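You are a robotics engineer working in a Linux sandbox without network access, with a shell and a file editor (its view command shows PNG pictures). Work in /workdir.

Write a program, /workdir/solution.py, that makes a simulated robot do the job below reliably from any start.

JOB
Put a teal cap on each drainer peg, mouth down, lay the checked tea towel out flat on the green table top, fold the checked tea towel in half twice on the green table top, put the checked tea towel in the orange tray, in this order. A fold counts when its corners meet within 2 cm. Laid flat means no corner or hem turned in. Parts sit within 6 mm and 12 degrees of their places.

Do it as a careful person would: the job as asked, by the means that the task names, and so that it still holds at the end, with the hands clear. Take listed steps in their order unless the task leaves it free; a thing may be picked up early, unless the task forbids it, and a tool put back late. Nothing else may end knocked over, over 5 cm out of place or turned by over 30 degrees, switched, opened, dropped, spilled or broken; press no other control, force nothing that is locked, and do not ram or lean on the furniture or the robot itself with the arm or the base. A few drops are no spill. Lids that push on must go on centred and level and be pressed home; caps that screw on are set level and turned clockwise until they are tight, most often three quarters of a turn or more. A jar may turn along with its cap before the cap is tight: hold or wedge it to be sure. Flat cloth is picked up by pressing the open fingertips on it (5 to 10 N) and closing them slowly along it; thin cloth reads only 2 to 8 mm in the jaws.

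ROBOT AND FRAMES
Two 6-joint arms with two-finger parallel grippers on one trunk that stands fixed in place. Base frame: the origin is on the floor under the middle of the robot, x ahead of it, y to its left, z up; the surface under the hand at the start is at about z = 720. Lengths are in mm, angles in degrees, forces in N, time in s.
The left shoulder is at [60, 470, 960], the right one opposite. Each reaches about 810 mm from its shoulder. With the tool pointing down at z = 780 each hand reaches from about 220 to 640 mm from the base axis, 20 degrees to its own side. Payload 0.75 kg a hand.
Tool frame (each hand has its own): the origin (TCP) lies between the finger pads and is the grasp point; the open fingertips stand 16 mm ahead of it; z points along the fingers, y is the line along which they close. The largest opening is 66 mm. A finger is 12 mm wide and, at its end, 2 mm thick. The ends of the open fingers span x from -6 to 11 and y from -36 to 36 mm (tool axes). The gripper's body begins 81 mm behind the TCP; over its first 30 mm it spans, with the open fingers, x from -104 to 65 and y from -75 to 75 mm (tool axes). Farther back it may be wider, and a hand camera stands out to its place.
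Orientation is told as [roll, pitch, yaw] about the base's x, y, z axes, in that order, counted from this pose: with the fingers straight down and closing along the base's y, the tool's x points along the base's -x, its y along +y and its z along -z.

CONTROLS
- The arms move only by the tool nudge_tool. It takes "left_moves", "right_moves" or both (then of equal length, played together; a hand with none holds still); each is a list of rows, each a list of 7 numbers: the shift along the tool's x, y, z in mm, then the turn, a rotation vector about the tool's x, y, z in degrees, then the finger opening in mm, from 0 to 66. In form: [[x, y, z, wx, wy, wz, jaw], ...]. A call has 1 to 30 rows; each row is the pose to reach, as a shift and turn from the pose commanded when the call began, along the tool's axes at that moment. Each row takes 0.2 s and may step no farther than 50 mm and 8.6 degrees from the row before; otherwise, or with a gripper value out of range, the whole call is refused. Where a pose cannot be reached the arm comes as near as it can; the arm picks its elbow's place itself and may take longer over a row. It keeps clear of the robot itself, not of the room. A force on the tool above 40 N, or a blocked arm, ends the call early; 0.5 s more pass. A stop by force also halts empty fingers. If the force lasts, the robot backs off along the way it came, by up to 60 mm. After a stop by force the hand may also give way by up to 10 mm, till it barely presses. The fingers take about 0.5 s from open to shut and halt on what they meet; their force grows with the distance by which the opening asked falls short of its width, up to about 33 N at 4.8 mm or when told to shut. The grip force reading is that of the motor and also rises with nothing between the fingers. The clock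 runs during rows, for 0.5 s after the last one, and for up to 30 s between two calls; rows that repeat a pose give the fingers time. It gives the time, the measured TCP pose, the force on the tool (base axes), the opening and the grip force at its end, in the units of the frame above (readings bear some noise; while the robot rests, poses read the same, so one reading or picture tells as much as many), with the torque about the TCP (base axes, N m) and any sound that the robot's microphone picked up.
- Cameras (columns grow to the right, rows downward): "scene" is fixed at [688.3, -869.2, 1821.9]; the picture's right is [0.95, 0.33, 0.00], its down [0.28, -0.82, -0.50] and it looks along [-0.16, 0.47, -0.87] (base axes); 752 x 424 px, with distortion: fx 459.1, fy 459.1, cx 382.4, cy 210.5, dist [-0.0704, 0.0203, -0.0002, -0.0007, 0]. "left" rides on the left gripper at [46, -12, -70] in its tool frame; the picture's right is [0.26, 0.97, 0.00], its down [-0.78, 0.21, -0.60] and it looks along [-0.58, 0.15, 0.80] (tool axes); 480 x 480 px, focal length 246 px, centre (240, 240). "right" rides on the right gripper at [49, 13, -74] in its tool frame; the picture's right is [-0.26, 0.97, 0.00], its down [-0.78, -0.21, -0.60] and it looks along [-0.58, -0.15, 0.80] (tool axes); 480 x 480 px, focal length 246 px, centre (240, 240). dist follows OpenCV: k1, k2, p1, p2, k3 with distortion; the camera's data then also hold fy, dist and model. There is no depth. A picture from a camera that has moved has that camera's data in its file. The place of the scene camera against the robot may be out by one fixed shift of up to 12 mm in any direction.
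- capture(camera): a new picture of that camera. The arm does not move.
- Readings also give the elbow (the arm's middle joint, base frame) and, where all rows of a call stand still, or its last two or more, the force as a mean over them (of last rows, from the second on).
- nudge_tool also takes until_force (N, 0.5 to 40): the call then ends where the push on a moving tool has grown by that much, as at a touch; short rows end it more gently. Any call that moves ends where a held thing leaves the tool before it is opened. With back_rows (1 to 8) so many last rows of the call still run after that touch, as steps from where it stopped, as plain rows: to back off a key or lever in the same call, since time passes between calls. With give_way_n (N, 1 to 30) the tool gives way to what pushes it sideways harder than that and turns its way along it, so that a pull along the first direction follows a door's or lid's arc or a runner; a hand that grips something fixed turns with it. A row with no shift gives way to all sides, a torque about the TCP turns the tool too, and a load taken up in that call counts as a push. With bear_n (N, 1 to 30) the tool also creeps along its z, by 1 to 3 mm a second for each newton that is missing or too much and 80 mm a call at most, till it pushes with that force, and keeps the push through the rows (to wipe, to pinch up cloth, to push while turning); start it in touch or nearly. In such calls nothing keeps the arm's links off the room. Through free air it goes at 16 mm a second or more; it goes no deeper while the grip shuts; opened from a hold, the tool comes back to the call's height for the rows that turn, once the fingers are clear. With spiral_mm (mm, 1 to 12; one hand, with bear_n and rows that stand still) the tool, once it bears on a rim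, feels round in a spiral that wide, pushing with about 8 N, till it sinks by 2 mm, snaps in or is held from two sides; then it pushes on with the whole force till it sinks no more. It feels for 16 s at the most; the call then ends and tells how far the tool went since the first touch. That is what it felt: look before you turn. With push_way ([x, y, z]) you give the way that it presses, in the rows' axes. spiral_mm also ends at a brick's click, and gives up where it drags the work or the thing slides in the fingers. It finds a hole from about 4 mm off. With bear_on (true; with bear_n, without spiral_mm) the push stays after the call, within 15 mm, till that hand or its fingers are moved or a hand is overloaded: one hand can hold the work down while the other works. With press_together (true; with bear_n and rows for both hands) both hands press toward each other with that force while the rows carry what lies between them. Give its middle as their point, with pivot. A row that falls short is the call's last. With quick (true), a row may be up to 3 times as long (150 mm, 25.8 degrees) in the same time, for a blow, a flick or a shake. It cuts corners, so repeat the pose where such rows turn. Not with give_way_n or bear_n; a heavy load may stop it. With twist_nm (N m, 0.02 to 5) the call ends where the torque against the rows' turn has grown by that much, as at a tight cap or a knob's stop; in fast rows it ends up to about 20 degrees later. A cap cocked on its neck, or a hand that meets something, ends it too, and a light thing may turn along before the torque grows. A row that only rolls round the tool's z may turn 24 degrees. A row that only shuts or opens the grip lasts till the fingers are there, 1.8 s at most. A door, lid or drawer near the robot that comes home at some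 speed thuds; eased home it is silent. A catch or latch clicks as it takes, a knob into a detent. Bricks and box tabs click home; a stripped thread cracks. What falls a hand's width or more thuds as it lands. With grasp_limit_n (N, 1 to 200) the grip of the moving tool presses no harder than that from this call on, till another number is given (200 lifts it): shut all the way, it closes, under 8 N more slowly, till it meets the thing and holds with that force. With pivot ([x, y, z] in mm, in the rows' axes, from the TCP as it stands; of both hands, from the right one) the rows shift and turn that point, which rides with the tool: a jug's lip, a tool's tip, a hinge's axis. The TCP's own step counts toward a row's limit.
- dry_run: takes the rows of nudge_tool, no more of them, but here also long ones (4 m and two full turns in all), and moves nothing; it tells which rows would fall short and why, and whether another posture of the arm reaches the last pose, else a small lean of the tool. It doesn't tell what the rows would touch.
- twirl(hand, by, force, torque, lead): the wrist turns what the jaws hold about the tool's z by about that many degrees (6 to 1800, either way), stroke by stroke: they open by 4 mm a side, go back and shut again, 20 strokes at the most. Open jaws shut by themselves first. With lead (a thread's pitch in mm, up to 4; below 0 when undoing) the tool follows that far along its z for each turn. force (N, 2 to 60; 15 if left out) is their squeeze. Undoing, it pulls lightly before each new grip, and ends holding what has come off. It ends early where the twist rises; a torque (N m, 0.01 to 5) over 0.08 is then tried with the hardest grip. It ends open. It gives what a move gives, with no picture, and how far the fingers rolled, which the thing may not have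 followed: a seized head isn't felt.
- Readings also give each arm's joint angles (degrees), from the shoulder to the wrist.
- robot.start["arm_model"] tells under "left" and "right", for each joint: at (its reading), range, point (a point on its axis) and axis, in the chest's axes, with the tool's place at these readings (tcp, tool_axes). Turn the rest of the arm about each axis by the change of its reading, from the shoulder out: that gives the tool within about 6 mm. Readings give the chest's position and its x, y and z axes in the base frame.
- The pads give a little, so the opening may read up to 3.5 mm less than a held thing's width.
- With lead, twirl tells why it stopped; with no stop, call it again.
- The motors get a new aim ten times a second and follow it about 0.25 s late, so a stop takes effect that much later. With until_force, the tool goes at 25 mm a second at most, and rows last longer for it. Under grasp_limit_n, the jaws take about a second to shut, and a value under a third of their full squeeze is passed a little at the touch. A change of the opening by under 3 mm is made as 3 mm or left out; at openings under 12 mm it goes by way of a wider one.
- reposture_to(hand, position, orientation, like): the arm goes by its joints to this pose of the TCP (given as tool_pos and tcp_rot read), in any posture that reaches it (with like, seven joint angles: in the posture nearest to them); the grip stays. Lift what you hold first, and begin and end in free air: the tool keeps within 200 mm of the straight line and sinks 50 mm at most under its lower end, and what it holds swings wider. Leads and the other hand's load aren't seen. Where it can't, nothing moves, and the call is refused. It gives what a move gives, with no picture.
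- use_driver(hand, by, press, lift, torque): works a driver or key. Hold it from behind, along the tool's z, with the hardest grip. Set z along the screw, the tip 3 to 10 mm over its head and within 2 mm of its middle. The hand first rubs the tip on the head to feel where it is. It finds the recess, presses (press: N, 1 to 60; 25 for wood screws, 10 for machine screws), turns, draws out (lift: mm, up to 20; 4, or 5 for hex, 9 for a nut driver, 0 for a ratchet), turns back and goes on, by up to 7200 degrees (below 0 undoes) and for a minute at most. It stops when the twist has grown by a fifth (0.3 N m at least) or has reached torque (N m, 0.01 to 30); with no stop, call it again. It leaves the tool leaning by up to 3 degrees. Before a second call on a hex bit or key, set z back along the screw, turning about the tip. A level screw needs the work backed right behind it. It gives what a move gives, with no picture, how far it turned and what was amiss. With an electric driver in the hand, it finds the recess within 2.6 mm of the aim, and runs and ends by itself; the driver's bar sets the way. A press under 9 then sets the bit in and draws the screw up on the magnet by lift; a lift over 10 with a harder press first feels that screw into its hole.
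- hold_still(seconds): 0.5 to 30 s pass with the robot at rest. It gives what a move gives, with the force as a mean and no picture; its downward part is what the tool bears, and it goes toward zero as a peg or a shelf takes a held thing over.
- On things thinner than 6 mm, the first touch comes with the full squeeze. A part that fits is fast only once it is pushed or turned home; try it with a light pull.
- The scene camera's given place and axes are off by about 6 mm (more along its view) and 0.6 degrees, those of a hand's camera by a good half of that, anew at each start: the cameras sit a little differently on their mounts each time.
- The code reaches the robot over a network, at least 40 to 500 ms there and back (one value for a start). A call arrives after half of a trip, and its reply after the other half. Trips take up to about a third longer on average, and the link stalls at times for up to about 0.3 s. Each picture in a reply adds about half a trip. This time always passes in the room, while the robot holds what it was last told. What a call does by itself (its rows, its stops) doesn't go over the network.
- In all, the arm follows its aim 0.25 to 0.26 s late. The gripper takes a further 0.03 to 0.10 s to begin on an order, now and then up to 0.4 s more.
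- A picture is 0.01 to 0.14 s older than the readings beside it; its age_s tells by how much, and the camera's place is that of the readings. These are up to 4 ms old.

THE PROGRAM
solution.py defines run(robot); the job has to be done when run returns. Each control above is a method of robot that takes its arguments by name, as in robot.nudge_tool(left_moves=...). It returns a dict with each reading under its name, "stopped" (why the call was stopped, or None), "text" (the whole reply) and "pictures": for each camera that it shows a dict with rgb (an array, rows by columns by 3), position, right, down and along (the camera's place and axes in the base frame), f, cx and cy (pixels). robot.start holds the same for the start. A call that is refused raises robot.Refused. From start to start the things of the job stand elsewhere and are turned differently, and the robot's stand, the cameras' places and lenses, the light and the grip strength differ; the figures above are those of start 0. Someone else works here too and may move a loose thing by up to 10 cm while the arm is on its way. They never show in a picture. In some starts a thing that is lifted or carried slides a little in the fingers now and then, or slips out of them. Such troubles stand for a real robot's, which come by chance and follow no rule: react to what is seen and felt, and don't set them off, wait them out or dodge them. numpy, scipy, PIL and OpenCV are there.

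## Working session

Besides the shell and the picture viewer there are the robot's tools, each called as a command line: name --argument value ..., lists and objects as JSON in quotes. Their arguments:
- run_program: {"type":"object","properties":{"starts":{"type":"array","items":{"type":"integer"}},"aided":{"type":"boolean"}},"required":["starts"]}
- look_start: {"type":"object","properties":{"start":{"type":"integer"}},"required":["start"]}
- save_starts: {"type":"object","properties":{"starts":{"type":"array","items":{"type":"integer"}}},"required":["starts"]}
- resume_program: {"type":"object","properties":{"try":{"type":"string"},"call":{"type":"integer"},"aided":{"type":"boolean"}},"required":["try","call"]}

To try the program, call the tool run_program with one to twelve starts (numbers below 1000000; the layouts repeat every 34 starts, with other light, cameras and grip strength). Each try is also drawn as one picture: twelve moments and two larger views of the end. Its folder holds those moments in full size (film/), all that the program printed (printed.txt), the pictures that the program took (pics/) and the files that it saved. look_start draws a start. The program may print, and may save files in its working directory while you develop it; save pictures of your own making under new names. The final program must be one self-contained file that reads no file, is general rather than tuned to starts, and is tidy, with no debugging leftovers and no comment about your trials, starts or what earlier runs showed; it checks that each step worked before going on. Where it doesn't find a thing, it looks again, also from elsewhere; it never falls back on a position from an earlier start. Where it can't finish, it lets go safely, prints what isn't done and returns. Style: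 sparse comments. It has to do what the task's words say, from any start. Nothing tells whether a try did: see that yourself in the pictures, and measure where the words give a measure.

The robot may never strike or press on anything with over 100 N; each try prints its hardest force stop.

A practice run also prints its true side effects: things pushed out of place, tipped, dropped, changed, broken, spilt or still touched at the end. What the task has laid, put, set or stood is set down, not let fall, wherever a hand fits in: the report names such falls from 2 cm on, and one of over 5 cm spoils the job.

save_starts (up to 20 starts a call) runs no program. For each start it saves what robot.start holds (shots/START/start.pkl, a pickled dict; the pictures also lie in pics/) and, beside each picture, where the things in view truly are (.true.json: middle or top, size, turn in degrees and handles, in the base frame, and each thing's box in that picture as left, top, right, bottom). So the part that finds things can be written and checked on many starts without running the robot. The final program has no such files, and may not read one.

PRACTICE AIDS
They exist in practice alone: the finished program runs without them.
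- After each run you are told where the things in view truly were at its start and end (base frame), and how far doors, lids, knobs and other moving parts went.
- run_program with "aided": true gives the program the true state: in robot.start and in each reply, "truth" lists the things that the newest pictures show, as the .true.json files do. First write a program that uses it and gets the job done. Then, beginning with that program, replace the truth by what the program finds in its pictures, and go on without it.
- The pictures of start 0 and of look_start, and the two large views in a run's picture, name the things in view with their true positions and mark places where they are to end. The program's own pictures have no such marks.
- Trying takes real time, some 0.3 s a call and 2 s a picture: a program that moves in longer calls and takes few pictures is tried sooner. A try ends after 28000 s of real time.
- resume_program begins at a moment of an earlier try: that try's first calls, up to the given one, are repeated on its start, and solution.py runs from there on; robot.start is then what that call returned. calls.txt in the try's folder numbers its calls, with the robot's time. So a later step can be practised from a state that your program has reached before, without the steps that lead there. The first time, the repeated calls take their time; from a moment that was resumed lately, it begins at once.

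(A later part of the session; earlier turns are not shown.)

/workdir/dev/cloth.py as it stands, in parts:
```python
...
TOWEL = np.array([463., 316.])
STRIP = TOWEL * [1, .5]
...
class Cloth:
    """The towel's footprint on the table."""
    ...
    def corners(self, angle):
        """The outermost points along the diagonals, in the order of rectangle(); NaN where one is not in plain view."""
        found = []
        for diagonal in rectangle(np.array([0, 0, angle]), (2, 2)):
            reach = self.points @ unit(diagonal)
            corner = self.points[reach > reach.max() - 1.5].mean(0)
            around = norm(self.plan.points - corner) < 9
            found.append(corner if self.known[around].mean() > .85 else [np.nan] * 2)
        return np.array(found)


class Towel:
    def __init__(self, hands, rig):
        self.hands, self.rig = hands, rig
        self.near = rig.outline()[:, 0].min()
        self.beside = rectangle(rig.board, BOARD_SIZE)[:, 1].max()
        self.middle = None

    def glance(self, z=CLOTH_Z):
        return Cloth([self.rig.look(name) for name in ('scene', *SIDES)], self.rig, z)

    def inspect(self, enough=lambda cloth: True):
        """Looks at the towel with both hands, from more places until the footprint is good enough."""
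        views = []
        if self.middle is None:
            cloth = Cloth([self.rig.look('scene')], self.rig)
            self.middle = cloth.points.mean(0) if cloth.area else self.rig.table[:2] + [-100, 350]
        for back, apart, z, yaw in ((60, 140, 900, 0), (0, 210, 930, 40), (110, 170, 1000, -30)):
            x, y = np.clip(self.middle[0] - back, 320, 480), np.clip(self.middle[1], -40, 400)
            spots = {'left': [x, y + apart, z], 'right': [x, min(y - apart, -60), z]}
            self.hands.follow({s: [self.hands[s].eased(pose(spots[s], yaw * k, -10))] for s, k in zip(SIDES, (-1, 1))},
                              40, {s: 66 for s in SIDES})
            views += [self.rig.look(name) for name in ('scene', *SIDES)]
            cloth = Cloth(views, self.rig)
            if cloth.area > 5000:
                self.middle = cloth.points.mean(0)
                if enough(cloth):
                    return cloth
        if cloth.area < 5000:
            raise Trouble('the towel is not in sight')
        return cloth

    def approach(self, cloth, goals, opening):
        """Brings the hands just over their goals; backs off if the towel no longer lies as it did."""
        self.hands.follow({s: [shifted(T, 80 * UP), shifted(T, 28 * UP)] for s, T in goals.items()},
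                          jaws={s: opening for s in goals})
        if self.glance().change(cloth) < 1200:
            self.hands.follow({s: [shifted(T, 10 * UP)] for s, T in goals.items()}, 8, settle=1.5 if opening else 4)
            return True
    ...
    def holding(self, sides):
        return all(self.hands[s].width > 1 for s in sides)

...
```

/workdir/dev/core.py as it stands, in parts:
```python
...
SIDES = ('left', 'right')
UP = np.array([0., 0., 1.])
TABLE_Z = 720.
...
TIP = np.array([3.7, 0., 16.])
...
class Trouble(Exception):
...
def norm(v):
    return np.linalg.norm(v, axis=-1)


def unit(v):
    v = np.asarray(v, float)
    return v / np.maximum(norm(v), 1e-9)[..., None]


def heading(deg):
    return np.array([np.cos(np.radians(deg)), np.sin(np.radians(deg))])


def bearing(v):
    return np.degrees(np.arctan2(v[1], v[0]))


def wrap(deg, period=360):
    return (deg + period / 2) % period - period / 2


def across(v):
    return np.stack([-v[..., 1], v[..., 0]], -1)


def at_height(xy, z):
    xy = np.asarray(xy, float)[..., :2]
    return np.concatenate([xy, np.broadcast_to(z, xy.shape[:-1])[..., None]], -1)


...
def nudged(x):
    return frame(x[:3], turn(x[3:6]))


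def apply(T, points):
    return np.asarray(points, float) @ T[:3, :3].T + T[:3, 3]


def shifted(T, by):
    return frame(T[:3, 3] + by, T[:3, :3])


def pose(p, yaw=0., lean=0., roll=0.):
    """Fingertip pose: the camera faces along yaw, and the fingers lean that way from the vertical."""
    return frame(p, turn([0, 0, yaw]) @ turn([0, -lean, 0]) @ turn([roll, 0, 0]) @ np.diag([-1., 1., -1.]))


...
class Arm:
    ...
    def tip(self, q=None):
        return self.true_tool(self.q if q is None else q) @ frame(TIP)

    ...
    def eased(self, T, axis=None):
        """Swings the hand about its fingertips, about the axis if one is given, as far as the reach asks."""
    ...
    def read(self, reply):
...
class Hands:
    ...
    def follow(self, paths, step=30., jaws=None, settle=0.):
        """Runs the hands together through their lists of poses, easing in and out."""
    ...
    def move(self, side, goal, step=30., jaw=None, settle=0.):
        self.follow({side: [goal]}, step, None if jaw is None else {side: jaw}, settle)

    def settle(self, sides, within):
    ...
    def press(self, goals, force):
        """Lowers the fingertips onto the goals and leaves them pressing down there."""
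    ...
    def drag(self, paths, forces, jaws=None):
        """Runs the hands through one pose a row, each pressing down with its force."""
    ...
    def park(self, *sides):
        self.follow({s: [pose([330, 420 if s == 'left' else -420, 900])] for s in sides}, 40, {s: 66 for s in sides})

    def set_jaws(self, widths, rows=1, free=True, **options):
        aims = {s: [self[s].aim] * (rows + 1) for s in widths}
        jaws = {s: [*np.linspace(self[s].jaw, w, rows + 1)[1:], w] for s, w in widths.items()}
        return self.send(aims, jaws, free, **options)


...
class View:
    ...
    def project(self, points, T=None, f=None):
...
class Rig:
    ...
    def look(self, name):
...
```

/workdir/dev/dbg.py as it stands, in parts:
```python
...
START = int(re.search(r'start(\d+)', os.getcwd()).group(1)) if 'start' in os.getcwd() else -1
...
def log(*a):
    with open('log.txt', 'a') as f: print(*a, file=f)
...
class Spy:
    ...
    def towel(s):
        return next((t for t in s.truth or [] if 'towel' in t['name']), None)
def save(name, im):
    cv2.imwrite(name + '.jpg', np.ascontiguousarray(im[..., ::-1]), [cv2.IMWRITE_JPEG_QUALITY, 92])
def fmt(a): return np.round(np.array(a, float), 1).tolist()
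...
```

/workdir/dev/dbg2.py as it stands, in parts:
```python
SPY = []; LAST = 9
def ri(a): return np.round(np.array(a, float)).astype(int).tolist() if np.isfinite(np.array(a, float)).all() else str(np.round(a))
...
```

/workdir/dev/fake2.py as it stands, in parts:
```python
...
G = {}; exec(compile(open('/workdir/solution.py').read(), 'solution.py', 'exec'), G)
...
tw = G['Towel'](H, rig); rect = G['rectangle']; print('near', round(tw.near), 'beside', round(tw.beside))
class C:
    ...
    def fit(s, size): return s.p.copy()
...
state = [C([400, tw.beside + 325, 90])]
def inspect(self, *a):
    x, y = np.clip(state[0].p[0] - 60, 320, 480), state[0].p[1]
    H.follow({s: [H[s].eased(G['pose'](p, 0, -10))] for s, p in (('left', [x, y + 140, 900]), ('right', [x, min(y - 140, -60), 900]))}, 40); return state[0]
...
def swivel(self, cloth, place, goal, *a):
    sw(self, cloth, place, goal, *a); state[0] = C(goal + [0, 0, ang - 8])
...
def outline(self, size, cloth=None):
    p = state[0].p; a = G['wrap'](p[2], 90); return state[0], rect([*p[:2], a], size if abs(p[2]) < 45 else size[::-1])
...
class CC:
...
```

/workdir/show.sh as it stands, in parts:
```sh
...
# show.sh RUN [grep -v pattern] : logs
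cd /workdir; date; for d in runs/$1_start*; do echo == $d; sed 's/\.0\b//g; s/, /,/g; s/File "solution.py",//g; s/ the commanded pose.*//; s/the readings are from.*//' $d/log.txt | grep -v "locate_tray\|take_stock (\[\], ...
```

View /workdir/v/m.png

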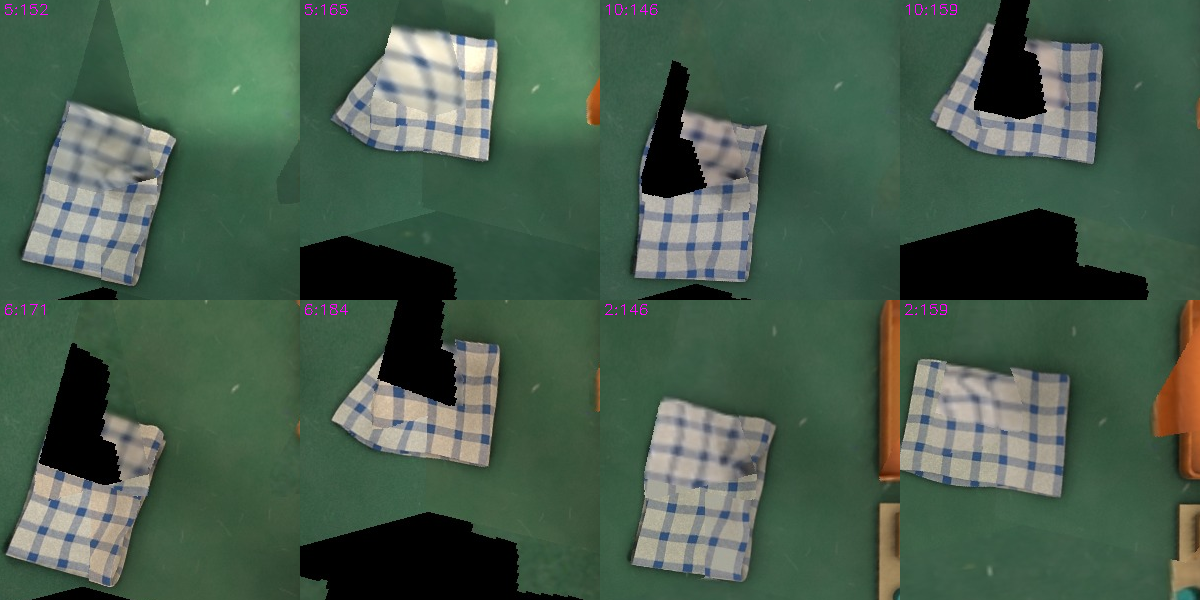

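```bash
cd /workdir; grep -H -A2 'held thing' runs/0[2-4]*_start*/log.txt | sed 's/runs.//; s/.log.txt//; s/nudge_tool ..stopped in//; s/; the commanded.*//; s/, /,/g; s/  */ /g' | cut -c1-130 | tail -60; grep -l -i "slip\|slid\|someone\|moved by" runs/0*/printed.txt runs/0*/*.txt 2>/dev/null | head
```

```text
027_start7- closed [1.8,9.3] [[0,1,0,3],[0,2,4,21]] lean [5,23]
027_start7- shut strip [467,-33,2] 14 top 20 gaps [-3,-2] [-15,11] len 413
--
029_start11: !! 49 row 8 (right hand): the held thing left the tool
029_start11-51 pinch [(2.2,[2,1,1,4]),(2.5,[0,1,1,4])]
029_start11-VARIANT {'g': 40,'span': 50,'gather': 28,'b': 65,'w': 38,'stretch': 4,'rim': 170}
--
029_start15: !! 53 row 8 (left hand): the held thing left the tool
029_start15-55 pinch [(2.2,[1,-2,0,4]),(2.4,[2,0,0,5])]
029_start15-VARIANT {'slope': 35,'wl': 60,'scoop': 18}
--
029_start6: !! 112 row 5 (right hand): the held thing left the tool
029_start6:12),(pull,V['top'],80,0)]),20) | File "<string>",line 18,in new_follow | File "solution.py",line 300,in follow | raise 
--
029_start8: !! 49 row 8 (right hand): the held thing left the tool
029_start8-51 pinch [(2.0,[-1,-1,0,2]),(2.3,[3,1,2,6])]
029_start8-VARIANT {'g': 40,'span': 50,'gather': 28,'rim': 58}
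--
031_start10: !! 51 row 8 (left hand): the held thing left the tool
031_start10-53 pinch [(1.9,[1,-1,1,6]),(2.2,[0,0,0,4])]
031_start10-VARIANT {'n0': 45,'g': 36,'span': 66}
--
032_start10: !! 49 row 8 (right hand): the held thing left the tool
032_start10-51 pinch [(1.9,[0,0,0,8]),(2.2,[2,1,1,6])]
032_start10-VARIANT {'pin': 0,'push': 34,'e': 32}
--
033_start6: !! 49 row 8 (left hand): the held thing left the tool
033_start6-51 pinch [(2.0,[0,0,1,5]),(2.3,[1,0,1,4])]
033_start6-VARIANT {'lift': 24,'e': 34}
--
034_start10: !! 68 row 8 (left hand): the held thing left the tool
034_start10-70 pinch [(2.1,[2,-1,1,5]),(2.2,[0,0,1,6])]
034_start10-79 inspect strip [473,75,3] 89 top 16 gaps [-2,-1] [0,32] len 461
--
034_start2: !! 159 row 4 (left hand): the held thing left the tool
034_start2:aw is None else {side: jaw},settle) | File "<string>",line 18,in new_follow | File "solution.py",line 300,in follow | r
--
034_start4: !! 79 row 8 (right hand): the held thing left the tool
034_start4-81 pinch [(2.0,[4,-3,3,10]),(2.3,[0,-1,0,4])]
034_start4-90 inspect strip [464,117,2] 90 top 16 gaps [-13,0] [-12,-6] len 462
--
034_start5: !! 75 row 8 (left hand): the held thing left the tool
034_start5-77 pinch [(2.0,[1,-1,1,8]),(2.3,[0,1,0,4])]
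034_start5-86 inspect strip [472,73,2] 89 top 15 gaps [-13,0] [-10,-4] len 462
--
034_start7: !! 95 row 8 (right hand): the held thing left the tool
034_start7-97 pinch [(2.1,[1,1,0,3]),(2.4,[1,3,3,6])]
034_start7-106 inspect strip [470,123,4] 89 top 17 gaps [1,-1] [3,29] len 460
--
040_start10: !! 49 row 8 (right hand): the held thing left the tool
040_start10-51 pinch [(1.9,[2,-1,1,8]),(2.2,[1,-1,1,8])]
040_start10-VARIANT {'theta': -12,'d': 26,'d0': 19}
--
040_start4: !! 70 row 8 (right hand): the held thing left the tool
040_start4-72 pinch [(2.2,[3,-1,3,12]),(2.3,[-1,2,0,6])]
040_start4-VARIANT {'h': 48,'c': 54}
--
040_start5: !! 54 row 8 (left hand): the held thing left the tool
040_start5-56 pinch [(2.0,[2,0,2,4]),(2.2,[1,2,0,3])]
040_start5-VARIANT {'h': 62,'c': 62}
runs/008_start119/log.txt
runs/008_start17/log.txt
runs/010_start119/log.txt
runs/010_start17/log.txt
runs/010_start51/log.txt
runs/010_start85/log.txt
runs/011_start119/log.txt
runs/011_start17/log.txt
runs/011_start51/log.txt
runs/011_start85/log.txt
```

```bash
cd /workdir; cat dev/caps.py; cat dev/fake2.py; cat build.sh
```

```text
# ---------------------------------------------------------------- caps

CAP_RADIUS, CAP_HEIGHT = 14., 13.
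PEG_TOP, PEG_RADIUS, PEG_PITCH = 764., 9., 49.5
SEAT_Z = PEG_TOP + 1.2 - CAP_HEIGHT / 2
DRAINER_SIZE, DRAINER_Z = (260., 60.), 740.
RIMS = np.array([[*13.5 * heading(a), z] for a in range(0, 360, 10) for z in (-6., 6.2)])
LEVEL, IN_HAND, ANYHOW = [20, 20, .01, .01, .01], [5, 1, .7, .01, .01], [20, 20, 20, 60, 60]


def cap_edges(view, T, reach):
    """Points on the outline of a cap at T that the view can see, and the teal edges near them."""
    ends = RIMS[cv2.convexHull(view.project(apply(T, RIMS)).astype(np.float32), returnPoints=False)[:, 0]]
    sides = np.roll(ends, -1, 0) - ends
    counts = np.maximum(norm(sides) // 2.3, 1).astype(int)
    points = np.concatenate([a + np.outer(np.arange(.5, n) / n, side) for a, side, n in zip(ends, sides, counts)])
    uv, inward = view.normals(apply(T, points), unit(np.repeat(sides, counts, 0)) @ T[:3, :3].T)
    scale = view.f[0] / norm(T[:3, 3] - view.T[:3, 3])
    found, rise = steepest(view.cool, uv, inward, np.ceil(reach * scale))
    seen = view.sees(apply(T, points))
    return points[seen], found[seen], inward[seen] / scale, rise[seen] > .15


def fit_cap(views, T, spread):
    """The pose near T that fits a cap's outline in the views, and the share of the outline that they confirm."""
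    guess, x = T, np.zeros(5)

    def posed(x):
        return guess @ nudged([*x * spread, 0])

    def misses(x):
        return np.concatenate([((view.project(apply(posed(x), points)) - found) * inward).sum(1)
                               for view, (points, found, inward, _) in zip(views, edges)])

    for reach in (6, 4, 2.5, 2):
        edges = [cap_edges(view, posed(x), reach) for view in views]
        clear = np.concatenate([e[3] for e in edges])
        if clear.sum() < 10:
            return guess, 0.
        for _ in range(3):
            r = misses(x)
            J = np.transpose([(misses(x + 1e-3 * d) - r) / 1e-3 for d in np.eye(5)])
            w = clear / (1 + (3 * r / reach) ** 2)
            x = x - np.linalg.solve(J.T @ (w[:, None] * J) + np.eye(5), J.T @ (w * r) + x)
    return posed(x), np.mean(clear / (1 + misses(x) ** 4))


def hollowness(view, T):
    """How much darker than its border the middle of the cap's upper face looks."""
    def shade(radius):
        ring = apply(T, at_height(radius * heading(np.arange(0, 360, 15)).T, CAP_HEIGHT / 2))
        return sample(view.smooth[..., 1], view.project(ring))
    return 1 - np.percentile(shade(6), 30) / max(np.percentile(shade(12.5), 60), 1)


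def teal_spots(view):
    return [pixels(blob).mean(0) for blob in blobs(morph(morph(view.teal, cv2.MORPH_CLOSE, 3), cv2.MORPH_OPEN, 1), 25)]


def peg_likeness(views, plan):
    """High where the views agree on a light disc, or a cap, at the height of the pegs' tops."""
    offsets = np.stack(np.meshgrid(*[np.arange(-12, 12.1, plan.step)] * 2), -1)
    ring = np.exp(-(norm(offsets) - PEG_RADIUS) ** 2 / 1.5)
    ring /= ring.sum()
    total, weight = 0., .3
    for view in views:
        shade, seen = plan.of(view, np.log(view.smooth.sum(2) + 10), PEG_TOP)
        slope = np.stack(np.gradient(shade, plan.step)[::-1], -1) / .03
        slope *= (seen / np.maximum(norm(slope), 1))[..., None]
        total = total - sum(cv2.filter2D(slope[..., k], -1, ring * unit(offsets)[..., k]) for k in (0, 1))
        weight = weight + cv2.filter2D(seen.astype(np.float32), -1, ring)
    return total / weight


def peg_row(place):
    return place[..., None, :2] + PEG_PITCH * np.arange(-2, 3)[:, None] * heading(place[..., 2]).T[..., None, :]


def find_pegs(views, area):
    plan = Plan(area, 30, 1.)
    likeness = peg_likeness(views, plan)
    peaks = (likeness == cv2.dilate(likeness, disc(6))) & (likeness > .2)
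    places = np.array([[*p, a] for p in plan.points[peaks] for a in np.arange(0, 180, .5)]).reshape(-1, 3)
    if not len(places):
        return None, 0.
    best = places[plan.at(likeness, peg_row(places)).sum(1).argmax()]
    best = minimize(lambda x: -plan.at(likeness, peg_row(best + x)).sum(), np.zeros(3), method='Powell').x + best
    return peg_row(best), plan.at(likeness, peg_row(best))


class Caps:
    LOOKOUTS = [([40, 40, 185], 15, -15), ([110, 0, 150], 15, -15), ([-30, 0, 170], 15, -15), ([40, -130, 190], 15, -10),
                ([30, 200, 220], 15, -15), ([220, 0, 230], 15, -5)]

    def __init__(self, hands, rig):
        self.hands, self.rig, self.arm = hands, rig, hands['right']
        self.pegs = None

    def locate_pegs(self):
        views = [v for v in self.rig.views if v.name == 'right']
        for offset, yaw, lean in self.LOOKOUTS:
            self.pegs, likeness = find_pegs(views, rectangle(self.rig.board, BOARD_SIZE))
            if np.min(likeness) > .25:
                return
            views.append(self.look_from(offset, yaw, lean))
        raise Trouble('the pegs are not in sight')

    def follow_pegs(self, view, free):
        """Shifts the row to where this view shows its free pegs; False if it does not show them."""
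        plan = Plan(self.pegs, 25, .5)
        likeness = peg_likeness([view], plan)
        pegs = self.pegs[free]
        pegs = pegs[view.sees(at_height(pegs, PEG_TOP))]
        shifts = np.array(list(itertools.product(np.arange(-4, 4.1, .25), repeat=2)))
        score = plan.at(likeness, pegs + shifts[:, None]).sum(1) / max(len(pegs), 1)
        if score.max() > .2:
            self.pegs = self.pegs + .7 * shifts[score.argmax()]
        return score.max() > .2

    def look_from(self, offset, yaw, lean):
        self.hands.move('right', pose(at_height(self.rig.board, TABLE_Z) + offset, yaw, lean), 40, 66)
        return self.rig.look('right')

    def floor(self, xy):
        drainer = np.r_[self.pegs[2], bearing(self.pegs[4] - self.pegs[0])]
        for place, size, z in ((drainer, DRAINER_SIZE, DRAINER_Z), (self.rig.board, BOARD_SIZE, BOARD_Z),
                               (self.rig.tray, TRAY_SIZE, TRAY_Z)):
            if depth_inside(xy, rectangle(place, size)) > 0:
                return z
        return TABLE_Z

    def covered(self, view):
        """The pegs whose tops are teal in this view."""
        tops = at_height(self.pegs[:, None] + 5 * heading(np.arange(0, 360, 30)).T, PEG_TOP + 1)
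        teal = sample(view.teal.astype(np.float32), view.project(tops)) * view.sees(tops)
        return set(np.flatnonzero(teal.mean(1) > .6).tolist())

    def loose_in(self, view):
        """The middles of the caps that lie mouth down off the pegs."""
        loose = []
        for spot in teal_spots(view):
            if norm(self.pegs - view.ground(spot, PEG_TOP)).min() > CAP_RADIUS:
                z = self.floor(view.ground(spot, BOARD_Z + CAP_HEIGHT)) + CAP_HEIGHT / 2
                T, share = fit_cap([view], frame(at_height(view.ground(spot, z + 5), z)), LEVEL)
                if share > .55 and hollowness(view, T) < .2:
                    loose.append(T[:3, 3])
        return loose

    def take_stock(self):
        capped, loose = set(), []
        for lookout in self.LOOKOUTS:
            view = self.look_from(*lookout)
            capped |= self.covered(view)
            loose += [c for c in self.loose_in(view) if all(norm(c - known) > 15 for known in loose)]
            if len(capped) + len(loose) >= len(self.pegs):
                break
        return [i for i in range(len(self.pegs)) if i not in capped], loose

    def roomy_yaw(self, cap, others):
        """The way to close on a cap that keeps the open fingers farthest from everything else."""
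        def room(yaw):
            fingers = cap[:2] + np.outer([-24, 24], heading(yaw + 90))
            clear = [norm(fingers - p[:2]).min() - CAP_RADIUS for p in [*others, *self.pegs] if norm(p[:2] - cap[:2]) > 15]
            step = max(self.floor(p + d) for p in fingers for d in rectangle(np.zeros(3), (12, 12))) > cap[2] - 5.5
            return min(*clear, 15) - 20 * step - abs(yaw) / 30
        return max(range(-90, 91, 10), key=room)

    def pick(self, cap, others):
        for _ in range(3):
            yaw = self.roomy_yaw(cap, others)
            self.hands.move('right', pose(cap + 52 * UP, yaw), 30, 46)
            others = self.loose_in(self.rig.look('right'))
            if not others:
                return False
            before, cap = cap, min(others, key=lambda c: norm(c - cap))
            if norm(cap - before) < 8:
                break
        else:
            return False
        self.hands.move('right', pose(cap + 13 * UP, yaw), 15, settle=1.2)
        seen = self.loose_in(self.rig.look('right'))
        if any(norm(c - cap) < 4 for c in seen):
            self.hands.move('right', pose(cap - 3 * UP, yaw), 8, settle=1.2)
            self.hands.set_jaws({'right': 0}, grasp_limit_n=15)
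            if self.holding():
                return True
        self.let_go()
        return False

    def holding(self):
        return 21 < self.arm.width < 31

    def let_go(self):
        self.hands.set_jaws({'right': 42}, 3)
        self.hands.rise(['right'], 45)

    def held(self, view):
        """The pose of the cap in the hand, in the fingertips' frame."""
        usual = frame([0, 0, -3], np.diag([-1., 1., -1.]))
        T, share = fit_cap([view], self.arm.tip() @ usual, IN_HAND)
        return np.linalg.inv(self.arm.tip()) @ T if share > .45 else usual

    def put(self, peg, free):
        lifted = self.arm.tip()
        lifted[2, 3] = PEG_TOP + 14
        self.hands.follow({'right': [lifted, pose([*self.pegs[peg] + [18, 0], PEG_TOP + 16])]}, 20)
        for _ in range(4):
            view = self.rig.look('right')
            if not self.holding():
                break
            self.follow_pegs(view, free)
            seat = frame([*self.pegs[peg], SEAT_Z]) @ np.linalg.inv(self.held(view))
            self.hands.move('right', shifted(seat, 16 * UP), 8, settle=1.2)
            self.hands.move('right', shifted(seat, 5 * UP), 3)
            if self.arm.tip()[2, 3] < seat[2, 3] + 8:
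                self.hands.move('right', shifted(self.arm.tip(), (seat[2, 3] - self.arm.tip()[2, 3]) * UP), 4)
                break
            self.hands.rise(['right'], 10)
        self.let_go()

    def run(self):
        self.hands.park('left')
        self.locate_pegs()
        for _ in range(12):
            free, loose = self.take_stock()
            if not free:
                return
            if not loose:
                raise Trouble('no loose cap is in sight')
            cap = min(loose, key=lambda c: norm(c[:2] - self.pegs[free[0]]))
            if self.pick(cap, loose):
                self.put(free[0], free)
        raise Trouble('the caps do not stay on the pegs')
# offline kinematic test of fold_across + put_in_tray with ideal perception. usage: fake2.py TRY [angle]
import sys, os, runpy, numpy as np, pickle, traceback
base = sys.argv[1]; ang = float(sys.argv[2]) if len(sys.argv) > 2 else 8
d = '/tmp/fake_start' + base.split('start')[-1]; os.makedirs(d, exist_ok=True); os.chdir(d); os.system('rm -f *.txt *.jpg')
G = {}; exec(compile(open('/workdir/solution.py').read(), 'solution.py', 'exec'), G)
R = G['load_rec']('/workdir/runs/%s/rec.pkl' % base)
class Fake:
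    Refused = RuntimeError
    def __init__(s):
        s.old = R[:20]; s.start = R[0][2]; s.t = 0
        s.arms = {k: G['Arm'](k, s.start) for k in G['SIDES']}
        s.last = dict([r[2] for r in s.old if 'left_width' in r[2]][-1])
        for a in s.arms.values(): a.read(s.last)
        s.lo = {k: np.full(6, 999.) for k in s.arms}; s.hi = {k: np.full(6, -999.) for k in s.arms}
    def capture(s, camera): return [r[2] for r in s.old if r[1].get('camera') == camera][-1]
    def nudge_tool(s, **k):
        for side, a in s.arms.items():
            if side + '_moves' in k:
                T0 = a.chain(a.q)[0]; prev = np.zeros(6); assert len(k[side + '_moves']) <= 30; n = len(k[side + '_moves'])
                for r in k[side + '_moves']:
                    assert np.linalg.norm(np.array(r[:3]) - prev[:3]) <= 50 and 0 <= r[6] <= 66, r
                    assert np.linalg.norm(G['rotvec'](G['turn'](prev[3:6]).T @ G['turn'](r[3:6]))) <= 8.6, r
                    prev = np.array(r[:6]); q0 = a.q; a.q = a.solve(T0 @ G['nudged'](r), a.q, True)
                    if np.abs(a.q - q0).max() > 22: print('fast joint', side, q0.round(), a.q.round())
                    s.lo[side] = np.minimum(s.lo[side], a.q); s.hi[side] = np.maximum(s.hi[side], a.q)
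                s.last[side + '_joint angles'] = np.insert(a.q, 2, 0); s.last[side + '_tool_pos'] = a.chain(a.q)[0][:3, 3]; s.last[side + '_width'] = max(r[6], 2.3)
        s.t += .2 * n + .7; s.last['stopped'] = None; s.last['text'] = ''
        return dict(s.last)
F = Fake(); spy = G['Spy'](F); G['SPY'].append(spy); H = G['Hands'](spy); rig = G['Rig'](spy, H)
cache = '/tmp/cal_%s.pkl' % base
if os.path.exists(cache):
    x, rig.tray = pickle.load(open(cache, 'rb')); rig.unpack(x); spy.n = 19
    for a in H.arms.values(): a.read(F.last); a.aim = a.q.copy()
else:
    rig.survey(); pickle.dump((rig.packed(), rig.tray), open(cache, 'wb'))
tw = G['Towel'](H, rig); rect = G['rectangle']; print('near', round(tw.near), 'beside', round(tw.beside))
class C:
    def __init__(s, p): s.p = np.array(p, float); s.p[2] = (s.p[2] + 60) % 180 - 60; s.points = s.p[None, :2]
    def fit(s, size): return s.p.copy()
    def change(s, o): return 0
state = [C([400, tw.beside + 325, 90])]
def inspect(self, *a):
    x, y = np.clip(state[0].p[0] - 60, 320, 480), state[0].p[1]
    H.follow({s: [H[s].eased(G['pose'](p, 0, -10))] for s, p in (('left', [x, y + 140, 900]), ('right', [x, min(y - 140, -60), 900]))}, 40); return state[0]
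T = G['Towel']; T.inspect = inspect; T.glance = lambda s: state[0]
sw = T.swivel
def swivel(self, cloth, place, goal, *a):
    sw(self, cloth, place, goal, *a); state[0] = C(goal + [0, 0, ang - 8])
T.swivel = swivel
def outline(self, size, cloth=None):
    p = state[0].p; a = G['wrap'](p[2], 90); return state[0], rect([*p[:2], a], size if abs(p[2]) < 45 else size[::-1])
T.outline = outline
class CC:
    def __init__(s, *a): pass
    def corners(s, a): return outline(0, G['STRIP'])[1]
G['Cloth'] = CC; T.edge = lambda s, c, p, w: p + 40 * w; rig.look = lambda k: None
G['shot'] = G['top_shot'] = lambda *a, **k: None; G['corner_near'] = lambda c, g, d: g; G['stack'] = lambda: 0
n = [0]
def tc():
    n[0] += 1; return outline(0, G['STRIP'])[1][[3, 2, 2, 3]] + [[0, 0], [-12, 0], [0, 0], [12, 0]] - [0 if n[0] < 3 else 225, 0]
G['true_corners'] = tc; spy.towel = lambda: dict(own_corners=[[0,0,745]]*4)
try:
    state[0] = C([400, tw.beside + 325, 90]); tw.fold_across(); print('t', F.t); state[0] = C([440, tw.beside + 262, ang]); tw.put_in_tray(); print('t', F.t)
except Exception: print(traceback.format_exc()[-700:])
for k in F.lo: print(k, F.lo[k].round(), F.hi[k].round())
#!/bin/bash
cd /workdir/dev; cat "$@" > ../solution.py; python3 -m py_compile ../solution.py; date
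```

```bash
cd /workdir; python3 - <<'EOF'
s=open('dev/cloth.py').read()
s=s.replace('''        return np.array(found)


class Towel:''','''        return np.array(found)

    def corner_near(self, guess, diagonal, within):
        """The outermost point along the diagonal, if it is in plain view and that near the guess."""
        points = self.points[norm(self.points - guess) < 70]
        if len(points):
            reach = points @ unit(diagonal)
            corner = points[reach > reach.max() - 1.5].mean(0)
            if norm(corner - guess) < within and self.known[norm(self.plan.points - corner) < 5].mean() > .9:
                return corner
        return None

    def edge(self, start, way):
        line = start + np.arange(0, 80, .5)[:, None] * way
        return line[np.argmax(self.plan.at(self.mask * 1., line) < .5)]


class Spatula:
    """A hand held aslant, one finger above the other, so that the lower one can get under cloth."""
    BODY = np.array(list(itertools.product((-104, 65), (-75, 75), (-81, -111)))) - TIP

    def __init__(self, hands, side):
        self.hands, self.side, self.arm = hands, side, hands[side]
        self.sign = 1 if side == 'right' else -1
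        self.floor = TABLE_Z

    def way(self, spot, wish, margin=10):
        """The direction nearest to the wish in which the wrist lets the fingers point."""
        outward = bearing(spot - self.arm.shoulder[:2])
        return heading(self.sign * max(self.sign * bearing(wish), self.sign * outward + margin))

    def at(self, spot, height, way, slope, flip=0., opening=0.):
        """The pose with the lower fingertip at that height; flip rolls the camera from the near side over the top."""
        for slope in np.arange(slope, 90, .5):
            T = pose(UP, bearing(way) - 90 * self.sign, 0, self.sign * (90 - slope))
            T = T @ nudged([0, 0, 0, 0, 0, self.sign * flip])
            T[:3, 3] = at_height(spot, self.floor + height) + (opening / 2 * np.sign(T[2, 1]) + 3 * T[2, 1]) * T[:3, 1]
            if apply(T, self.BODY)[:, 2].min() > self.floor + 8:
                break
        return self.arm.eased(T, UP)

    def feel_table(self, spot, *stance):
        self.hands.follow({self.side: [self.at(spot, h, *stance) for h in (30, 9)]}, 15, settle=2)
        self.hands.press({self.side: self.at(spot, -2, *stance)}, 2)
        self.floor += self.arm.tip()[2, 3] - self.at(spot, 0, *stance)[2, 3]

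    def clamp(self, spot, low, high, way, slope):
        """Brings the upper finger down on the lower one, which rises from low to high meanwhile."""
        jaws = np.linspace(self.arm.jaw, 0, 7)[1:]
        path = [self.at(spot, h, way, slope, 0, w) for h, w in zip(np.linspace(low, high, 7)[1:], jaws)]
        self.hands.drag({self.side: path}, {self.side: 0}, {self.side: jaws})
        self.hands.set_jaws({self.side: 0}, free=False, grasp_limit_n=200)
        self.arm.jaw = 0
        return self.arm.width > 1

    def scoop(self, spot, way, depth, height, slope, opening):
        """Skims the table to get under a crease, raises it till the layers hang along the fingers, and shuts."""
        self.hands.move(self.side, self.at(spot - 40 * way, 60, way, 45, 0, opening), jaw=opening)
        self.feel_table(spot - 11 * way, way, 36, 0, opening)
        skim = [(d, V['skim'] + max(d, 0) ** 2 / depth ** 2 * 2.5, 36) for d in np.linspace(-8, depth, 8)]
        rise = np.linspace(skim[-1], (depth + height / 4, height, slope), 5)[1:]
        for part in (skim, rise):
            path = [self.at(spot + d * way, h, way, s, 0, opening) for d, h, s in part]
            self.hands.drag({self.side: path}, {self.side: 0})
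            peek('scoop', self, path[-1])
        return self.clamp(spot + rise[-1, 0] * way, height, height + 2, way, slope)


class Towel:''')
s=s.replace('''        self.middle = None

    def glance''','''        self.middle = None
        self.left, self.right = (Spatula(hands, side) for side in SIDES)

    def glance''')
open('dev/cloth.py','w').write(s)
EOF
cat > dev/fold.py <<'EOF'

    def close_up(self, sides, z):
        return Cloth([self.rig.look(side) for side in sides], self.rig, z, 0)

    def lay_out_strip(self):
        """Turns the strip so that both hands can point at its near end from the sides; gives its corners."""
        goal = np.array([527., 22., V['theta']])
        for _ in range(6):
            cloth = self.inspect()
            place = cloth.fit(STRIP)
            place[2] = wrap(place[2] + 60, 180) - 60
            if (np.abs(place - goal) < [20, 25, 7]).all():
                return self.outline(STRIP, cloth)[1]
            if abs(place[2]) > 45:
                self.swivel(cloth, np.r_[place[:2], place[2] % 180], goal + [-5, 0, 180], (130, -40), .3)
            else:
                self.swivel(cloth, place, goal, (130, 40))
        raise Trouble('the folded towel does not slide into place')

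    def lead(self, legs):
        """Runs both hands through legs of poses, taking out after each leg what the left one has strayed."""
        stray = np.zeros(3)
        for left, right in legs:
            self.hands.drag({'left': [shifted(T, -stray) for T in left], 'right': right}, dict.fromkeys(SIDES, 0))
            stray += .6 * (self.hands['left'].tip()[:3, 3] - left[-1][:3, 3])
            peek('lead', self.left, left[-1])

    def trace_hem(self, bend, corner, spot, u):
        """The right hand raises the crease; the left one's lower finger enters under the end and runs along it to the spot."""
        left, right, n = self.left, self.right, across(u)
        crease = right.arm.tip()[:2, 3]

        def tent(t):
            return right.at(crease + V['give'] * t * n, 17 + (V['h'] - 19) * t, right.way(crease, n, 12 + 6 * t), 36 - 21 * t, V['roll'] * t)

        def on_end(c, a):
            return bend + c * unit(corner - bend) + a * u

        def stance(p, askew):
            way = heading(bearing(-n) + askew * wrap(bearing(left.way(p, u)) - bearing(-n)))
            return way, 37, V['tilt'] * askew, 66

        c, d = V['c'], V['d']
        outside = on_end(c + 12, -22)
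        self.hands.follow({'right': [tent(0), tent(1)]}, 10)
        self.hands.move('left', left.at(outside + 30 * n, 90, left.way(outside, u, 25), 50, 0, 66), jaw=66)
        left.feel_table(outside, *stance(outside, 1))
        self.hands.move('left', left.at(outside, 8, *stance(outside, 1)), 4)
        peek('raised', left)
        stops = np.array([[*outside, 8, 1, 1], [*on_end(c + 6, -8), 2.5, 1, 1], [*on_end(c, V['d0']), 2.5, 1, 1],
                          [*on_end(c + 30, d), 3, 1, 1], [*on_end(norm(corner - bend) - 45, d + 3), 4, .6, 1],
                          [*spot - 6 * n - 3 * u, 4, .1, .7], [*spot, 3, 0, 0]])
        legs = [np.linspace(a, b, 9 - 3 * (b[4] > 0))[1:] for a, b in zip(stops, stops[1:])]
        self.lead([([left.at(s[:2], s[2], *stance(s[:2], s[4])) for s in leg], [tent(s[3]) for s in leg]) for leg in legs])
        return left.clamp(spot, 3, 9, -n, 37)

    def carry(self, holds, u, stops, step):
        """Moves both hands, pointing at each other, through stops: (along, height, slope, flip)."""
        self.hands.follow({hand.side: [hand.at(p + a * u, h, hand.way(p + a * u, hand.sign * across(u), 18), slope,
                                               min(flip, 174 - 4 * hand.sign)) for a, h, slope, flip in stops]
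                           for hand, p in zip((self.left, self.right), holds)}, step)

    def release(self, holds, u):
        """Lowers the held end, opens a little and draws the fingers out sideways."""
        def at(hand, p, opening, out=0, up=0):
            way = hand.sign * across(u)
            flip = 174 - 4 * hand.sign if hand.arm.tip()[:2, 0] @ u > 0 else 0
            return hand.at(p - out * way, 15 + 5 * hand.sign + up + opening / 3, hand.way(p, way, 18), 40 - 2 * hand.sign, flip, opening)

        pairs = list(zip((self.left, self.right), holds))
        self.hands.follow({hand.side: [at(hand, p, 0)] for hand, p in pairs}, 8)
        self.hands.settle(['left'], 1.2)
        peek('down', self.left)
        jaws = [5, 10, 15]
        self.hands.drag({hand.side: [at(hand, p, w) for w in jaws] for hand, p in pairs}, dict.fromkeys(SIDES, 0),
                        dict.fromkeys(SIDES, jaws))
        self.hands.follow({hand.side: [at(hand, p, 15, 25, 4), at(hand, p, 15, 50, 60)] for hand, p in pairs}, 10)
        peek('laid', self.left)

    def withdraw(self, centre, stances):
        self.hands.follow({hand.side: [hand.at(centre - [40, 170 * hand.sign], 180, heading(90 * hand.sign), slope, flip)
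                                       for slope, flip in stances] for hand in (self.left, self.right)})

    def take_end(self):
        """Takes the strip's near end by its crease and by its open corners; gives the holds, these two spots and the strip's way."""
        for _ in range(4):
            corners = self.lay_out_strip()
            u = unit(corners[1] - corners[0] + corners[2] - corners[3])
            n = across(u)
            self.hands.follow({hand.side: [hand.at(p + 55 * (u - hand.sign * n), 130, heading(90 * hand.sign), 65)]
                               for hand, p in ((self.left, corners[3]), (self.right, corners[0]))}, jaws=dict.fromkeys(SIDES, 66))
            hems, tube = self.close_up(['left'], 724), self.close_up(['right'], 727)
            corner, bend = hems.corner_near(corners[3], n - u, 25), tube.corner_near(corners[0], -n - u, 25)
            peek('found', self, corner, bend, u)
            if corner is None or bend is None:
                continue
            crease = tube.edge(bend + V['gc'] * u + 40 * n, -n)
            if not self.right.scoop(crease, self.right.way(crease, n, 12), V['scoop'], V['rise'], 34, 44):
                self.hands.set_jaws({'right': 30}, 2)
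                self.hands.move('right', self.right.at(crease - 40 * n, 80, heading(90), 60), 15)
                continue
            peek('crease', self.right)
            gripped = self.trace_hem(bend, corner, hems.edge(corner + 28 * u - 40 * n, n) - 23 * n, u)
            peek('clamped', self.left)
            holds = np.array([self.hands[s].tip()[:2, 3] for s in SIDES]) + [0 * n, 6 * n]
            self.carry(holds, u, [(0, 48, 38, 0)], 12)
            if gripped and self.both_layers(corner, u):
                return holds, corner, bend, u
            self.release(holds, u)
        raise Trouble('the end of the folded towel cannot be taken')

    def both_layers(self, corner, u):
        view = self.rig.look('left')
        return peek('lifted', self.left, view, corner, u)

    def fold_across(self):
        """Carries the near end up, which draws the far end in, then over and down onto the far end."""
        holds, corner, bend, u = self.take_end()
        n = across(u)
        back = (288 - holds[:, 0].min()) / u[0]
        self.carry(holds, u, [(max(back, 0) + 8, 130, 22, 45), (back, 285, 15, 85)], 20)
        self.carry(holds, u, [(back + 9, 202, 15, 100), (back + 97, 170, 25, 120), (back + 146, 122, 30, 138)], 20)
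        far = corner + (back + 268) * u
        seen = self.close_up(SIDES, 724)
        found = seen.corner_near(far, u + n, 45)
        end = None if found is None else seen.corner_near(found - 152 * n - 8 * u, u - n, 20)
        peek('high', self, far, found, end)
        far = far if found is None else found
        a, b = unit(bend - corner), unit(-152 * n - 8 * u if end is None else end - far)
        mirror = np.outer(b, a) - np.outer(across(b), across(a))
        holds, u = far + (holds - corner) @ mirror.T, -mirror @ u
        self.carry(holds, u, [(-12, 70, 35, 178), (0, 30, 40, 178)], 12)
        found = self.close_up(['left'], 722.5).corner_near(far, u + across(u), 25)
        peek('low', self, far, found, u)
        holds = holds + (0 if found is None else found - far) - [0 * u, 3 * across(u)]
        held = self.holding(SIDES)
        self.release(holds, u)
        self.withdraw(holds.mean(0), ((40, 150), (60, 100), (70, 50), (70, 0)))
        self.middle = holds.mean(0) - 60 * u
        if not held:
            raise Trouble('the towel slipped out of the fingers')

    def take_packet(self):
        """Turns the folded towel's crease toward the tray and takes it there with the right hand."""
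        goal = np.array([518., self.rig.tray[1] + 415 if V['follow'] else 65., V['angle']])
        for _ in range(6):
            cloth = self.inspect()
            place = cloth.fit(TOWEL / 2)
            place[2] = wrap(place[2] - 45, 180) + 45
            if (np.abs(place - goal) > [30, 30, 13]).any():
                self.swivel(cloth, place, goal, (75, 40))
                continue
            v = heading(place[2])
            spot = place[:2] - TOWEL[0] / 4 * v
            self.hands.park('left')
            self.hands.move('right', self.right.at(spot - 50 * v + 20 * across(v), 110, v, 60), jaw=66)
            crease = self.close_up(['right'], 732).edge(spot + 40 * v, -v)
            peek('packet', self, crease - spot, v)
            if norm(crease - spot) < 20 and self.right.scoop(crease, v, V['deep'], V['lift'], V['flat'], 56):
                return v
            self.hands.set_jaws({'right': 30}, 2)
            self.hands.move('right', self.right.at(spot - 50 * v, 110, v, 60), 15)
        raise Trouble('the folded towel cannot be taken')

    def put_in_tray(self):
        """Draws the folded towel by its crease over the rim and along the tray."""
        v, right = self.take_packet(), self.right
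        peek('taken', right)
        start, centre, y = right.arm.tip()[:2, 3], self.rig.tray[:2], heading(self.rig.tray[2] % 180)
        aside = (centre - start - 200 * v) @ across(y) * across(y)
        self.hands.follow({'right': [right.at(start - 12 * v, 48, v, 40), right.at(centre + 170 * y + aside / 4, V['rim'], y, 50),
                                     right.at(centre + 60 * y + aside / 8, V['rim'], y, 52)]}, 15)
        peek('rim', right)
        self.hands.follow({'right': [right.at(centre + a * y, h, y, slope)
                                     for a, h, slope in ((-30, min(V['rim'], 80), 52), (-80, 40, 55), (-112, 20, 58))]}, 12)
        peek('in', right)
        self.hands.set_jaws({'right': 14}, 2)
        self.hands.follow({'right': [right.at(centre - 135 * y, 52, y, 58), right.at(centre - 150 * y, 130, y, 70)]}, 12)
        self.hands.move('right', pose([*centre - [120, 0], 930], 0, -5), 40, 66)
        peek('end', right)
EOF
cat > dev/x11.py <<'EOF'

VARIANTS = eval(open('/workdir/dev/variants.txt').read())
V = dict(theta=-18, gc=30, skim=0, scoop=10, rise=13, h=55, give=12, roll=0, c=48, d=22, d0=13, tilt=20, follow=0, angle=75, deep=15, lift=26, flat=28, rim=110); V.update(VARIANTS.get(START, {}))
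SHOTS = []; S = {}
def shot(cam, at=None, r=80, v=None):
    v = v or S['rig'].look(cam); im = v.rgb
    if at is not None:
        u, w = np.clip(v.project(np.array(at, float)).astype(int), 0, im.shape[1::-1]); im = cv2.copyMakeBorder(im, 200, 200, 200, 200, 0)[w + 200 - r:w + 200 + r, u + 200 - r:u + 200 + r]
    SHOTS.append(cv2.resize(np.clip(im * (85 / v.felt_bright), 0, 255).astype(np.uint8), (240, 240), interpolation=cv2.INTER_CUBIC if at is not None else cv2.INTER_AREA))
    save('strip', np.hstack(SHOTS))
def tc():
    t = SPY[0].towel()
    return np.array(t['own_corners']) + [*S['rig'].board[:2] - SPY[0].board, -720] if t else np.zeros((4, 3))
def rel(P, o, u): return None if P is None else ri((np.array(P)[..., :2] - o[:2]) @ np.array([u, across(u)]).T)
def near(): C = tc()[S['i'][:2]]; return [a + [round(z)] for a, z in zip(rel(C, S['o'], S['u']), C[:, 2])]
def stack(u): C = tc()[S['i']]; return [a + [round(z)] for a, z in zip(rel(C, C[3], u), C[:, 2])][:3]
def peek(tag, who, *a):
    if tag == 'found':
        S['rig'] = who.rig; C = tc(); S['u'] = a[2]; S['i'] = np.argsort(C[:, :2] @ a[2]); S['o'] = C[S['i'][0]]; S['stage'] = 1
        log('FOUND', VARIANTS.get(START), 'theta', ri(bearing(a[2])), 'corner', rel(a[0], S['o'], a[2]), 'bend', rel(a[1], S['o'], a[2]), near())
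    elif tag == 'scoop':
        T = who.arm.tip(); shot(who.side, apply(T, [0, who.arm.width / 2 * -np.sign(T[2, 1]), 0]), 90)
        log('  scoop floor', round(who.floor - 720, 1), 'miss', fmt(T[:3, 3] - a[0][:3, 3]), 'F', ri(who.arm.force), near() if S['stage'] == 1 else stack(S['u']))
    elif tag == 'lead':
        S.setdefault('L', []).append(ri(who.arm.tip()[:3, 3] - a[0][:3, 3]))
        if len(S['L']) in (2, 3, 4, 6): shot('left', who.arm.tip()[:3, 3], 170)
        if len(S['L']) == 6: log('  lead', S.pop('L')[:3], near())
    elif tag in ('crease', 'raised', 'clamped'):
        shot(who.side, who.arm.tip()[:3, 3], 170); log(' ', tag, near(), who.arm.width)
    elif tag == 'lifted':
        shot('left', v=a[0]); log(' ', tag, near(), SPY[0].n); return min(c[2] for c in near()) > 20
    elif tag == 'high':
        true = tc()[S['i'][3]]; log('  high guess', rel(a[0], true, S['u']), 'found', rel(a[1], true, S['u']), 'end', rel(a[2], true, S['u']))
    elif tag == 'low':
        true = tc()[S['i'][3]]; S['u'] = a[2]; log('  low was', rel(a[0], true, S['u']), 'found', rel(a[1], true, S['u']))
    elif tag in ('down', 'laid'):
        shot('left'); log(' ', tag, stack(S['u']))
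    elif tag == 'packet':
        S['stage'] = 2; S['u'] = a[1]; log('PACKET', ri(a[0]), ri(bearing(a[1])), stack(a[1]))
    else:
        shot('right'); S['u'] = heading(90) if tag != 'taken' else S['u']; log(' ', tag, stack(S['u']), who.arm.width, ri(tc()[:, :2].mean(0) - S['rig'].tray[:2]))
EOF
cat > b.sh <<'EOF'
#!/bin/bash
cd /workdir; ./build.sh core.py caps.py cloth.py fold.py main.py dbg.py dbg2.py "$@" && python3 -m pyflakes solution.py 2>/dev/null | grep -v "redefinition\|imported but" | head
EOF
cat > dev/variants.txt <<'EOF'
{1:dict(), 2:dict(skim=-1, lift=18), 3:dict(c=42, gc=24, deep=20), 4:dict(c=42, gc=24, skim=1, lift=34, flat=25), 5:dict(roll=20, follow=1), 6:dict(roll=20, skim=-1, rise=18, angle=68), 7:dict(c=42, tilt=25, roll=20, gc=24, deep=12), 8:dict(c=42, tilt=25, gc=24, rise=8, rim=80), 9:dict(theta=-25, c=46, rim=80, angle=85), 10:dict(theta=-25, c=46, scoop=13, deep=20, lift=34, flat=25), 11:dict(h=65, give=18, c=50, tilt=25, scoop=8), 15:dict(c=44, give=8, d0=10, lift=18, deep=20)}
EOF
./b.sh x11.py
python3 - <<'EOF'
s=open('/workdir/dev/fake2.py').read()
a=s.index('class CC:'); b=s.index('try:\n    state[0] = C([400')
s=s[:a]+'''class CC:
    def __init__(s, *a): pass
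    def corner_near(s, g, d, w): return g
    def edge(s, p, w): return p + 40 * w
G['Cloth'] = CC; rig.look = lambda k: None; G['peek'] = lambda *a: True; T.both_layers = lambda *a: True
'''+s[b:]
s=s.replace("C([440, tw.beside + 262, ang])","C([440, 55, -20 + ang - 8])")
open('/workdir/dev/fake2.py','w').write(s)
EOF
for t in 040_start1 040_start5 040_start6 040_start7 040_start9 040_start11; do python3 dev/fake2.py $t 8 2>&1 | tail -8; done
```

```text
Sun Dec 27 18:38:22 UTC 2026
near 212 beside -203
fast joint right [ 53.  25. 111.  55.  22.  13.] [ 54.  26. 114.  77.  17.  -5.]
fast joint right [ 54.  26. 114.  77.  17.  -5.] [ 55.  28. 116. 109.  16. -35.]
t 96.69999999999997
t 158.19999999999993
left [ 10.  -8.  48.   1.  23. -65.] [ 54.  64. 132. 158.  91. 160.]
right [ -16.   13.   46.  -10.   16. -107.] [ 59.  66. 120. 157.  92. 133.]
near 257 beside -250
fast joint right [ 53.  24. 111.  48.  21.  18.] [ 54.  26. 113.  70.  16.  -1.]
fast joint right [ 54.  26. 113.  70.  16.  -1.] [ 56.  28. 115. 104.  14. -32.]
t 99.99999999999999
t 155.29999999999998
left [  10.   -8.   47.  -10.   22. -103.] [ 54.  64. 131. 160.  90. 159.]
right [ -18.   13.   47.  -11.   14. -121.] [ 59.  66. 119. 152.  93. 133.]
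near 257 beside -249
fast joint right [ 56.  26. 109.  45.  20.  19.] [ 57.  27. 112.  68.  15.  -1.]
fast joint right [ 57.  27. 112.  68.  15.  -1.] [ 58.  29. 114. 102.  14. -31.]
t 95.99999999999997
t 152.99999999999997
left [ 11.  -7.  45.   0.  23. -65.] [ 54.  65. 130. 157.  92. 159.]
right [ -16.   16.   46.  -11.   14. -114.] [ 61.  67. 115. 149.  90. 141.]
near 206 beside -199
fast joint right [ 55.  27. 113.  72.  17.  -4.] [ 56.  28. 116. 105.  15. -33.]
t 99.49999999999997
t 159.69999999999993
left [ 10.  -8.  47.   1.  21. -62.] [ 54.  64. 130. 158.  89. 161.]
right [ -14.   14.   45.  -10.   15. -106.] [ 59.  67. 119. 154.  91. 139.]
near 209 beside -197
fast joint right [ 58.  29. 107.  59.  17.  12.] [ 59.  31. 109.  91.  14. -16.]
t 102.09999999999998
t 157.89999999999995
left [ 12.  -8.  46.  -1.  23. -65.] [ 52.  65. 135. 158.  90. 162.]
right [ -13.   17.   46.  -11.   14. -106.] [ 61.  67. 109. 148.  92. 141.]
near 255 beside -251
fast joint right [ 55.  24. 110.  50.  19.  20.] [ 56.  25. 113.  73.  14.   0.]
fast joint right [ 56.  25. 113.  73.  14.   0.] [ 57.  28. 115. 107.  13. -30.]
t 100.09999999999998
t 156.89999999999998
left [ 10.  -8.  45.   1.  23. -59.] [ 53.  65. 131. 157.  91. 160.]
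right [ -18.   14.   48.  -10.   13. -113.] [ 61.  65. 116. 153.  88. 143.]
```

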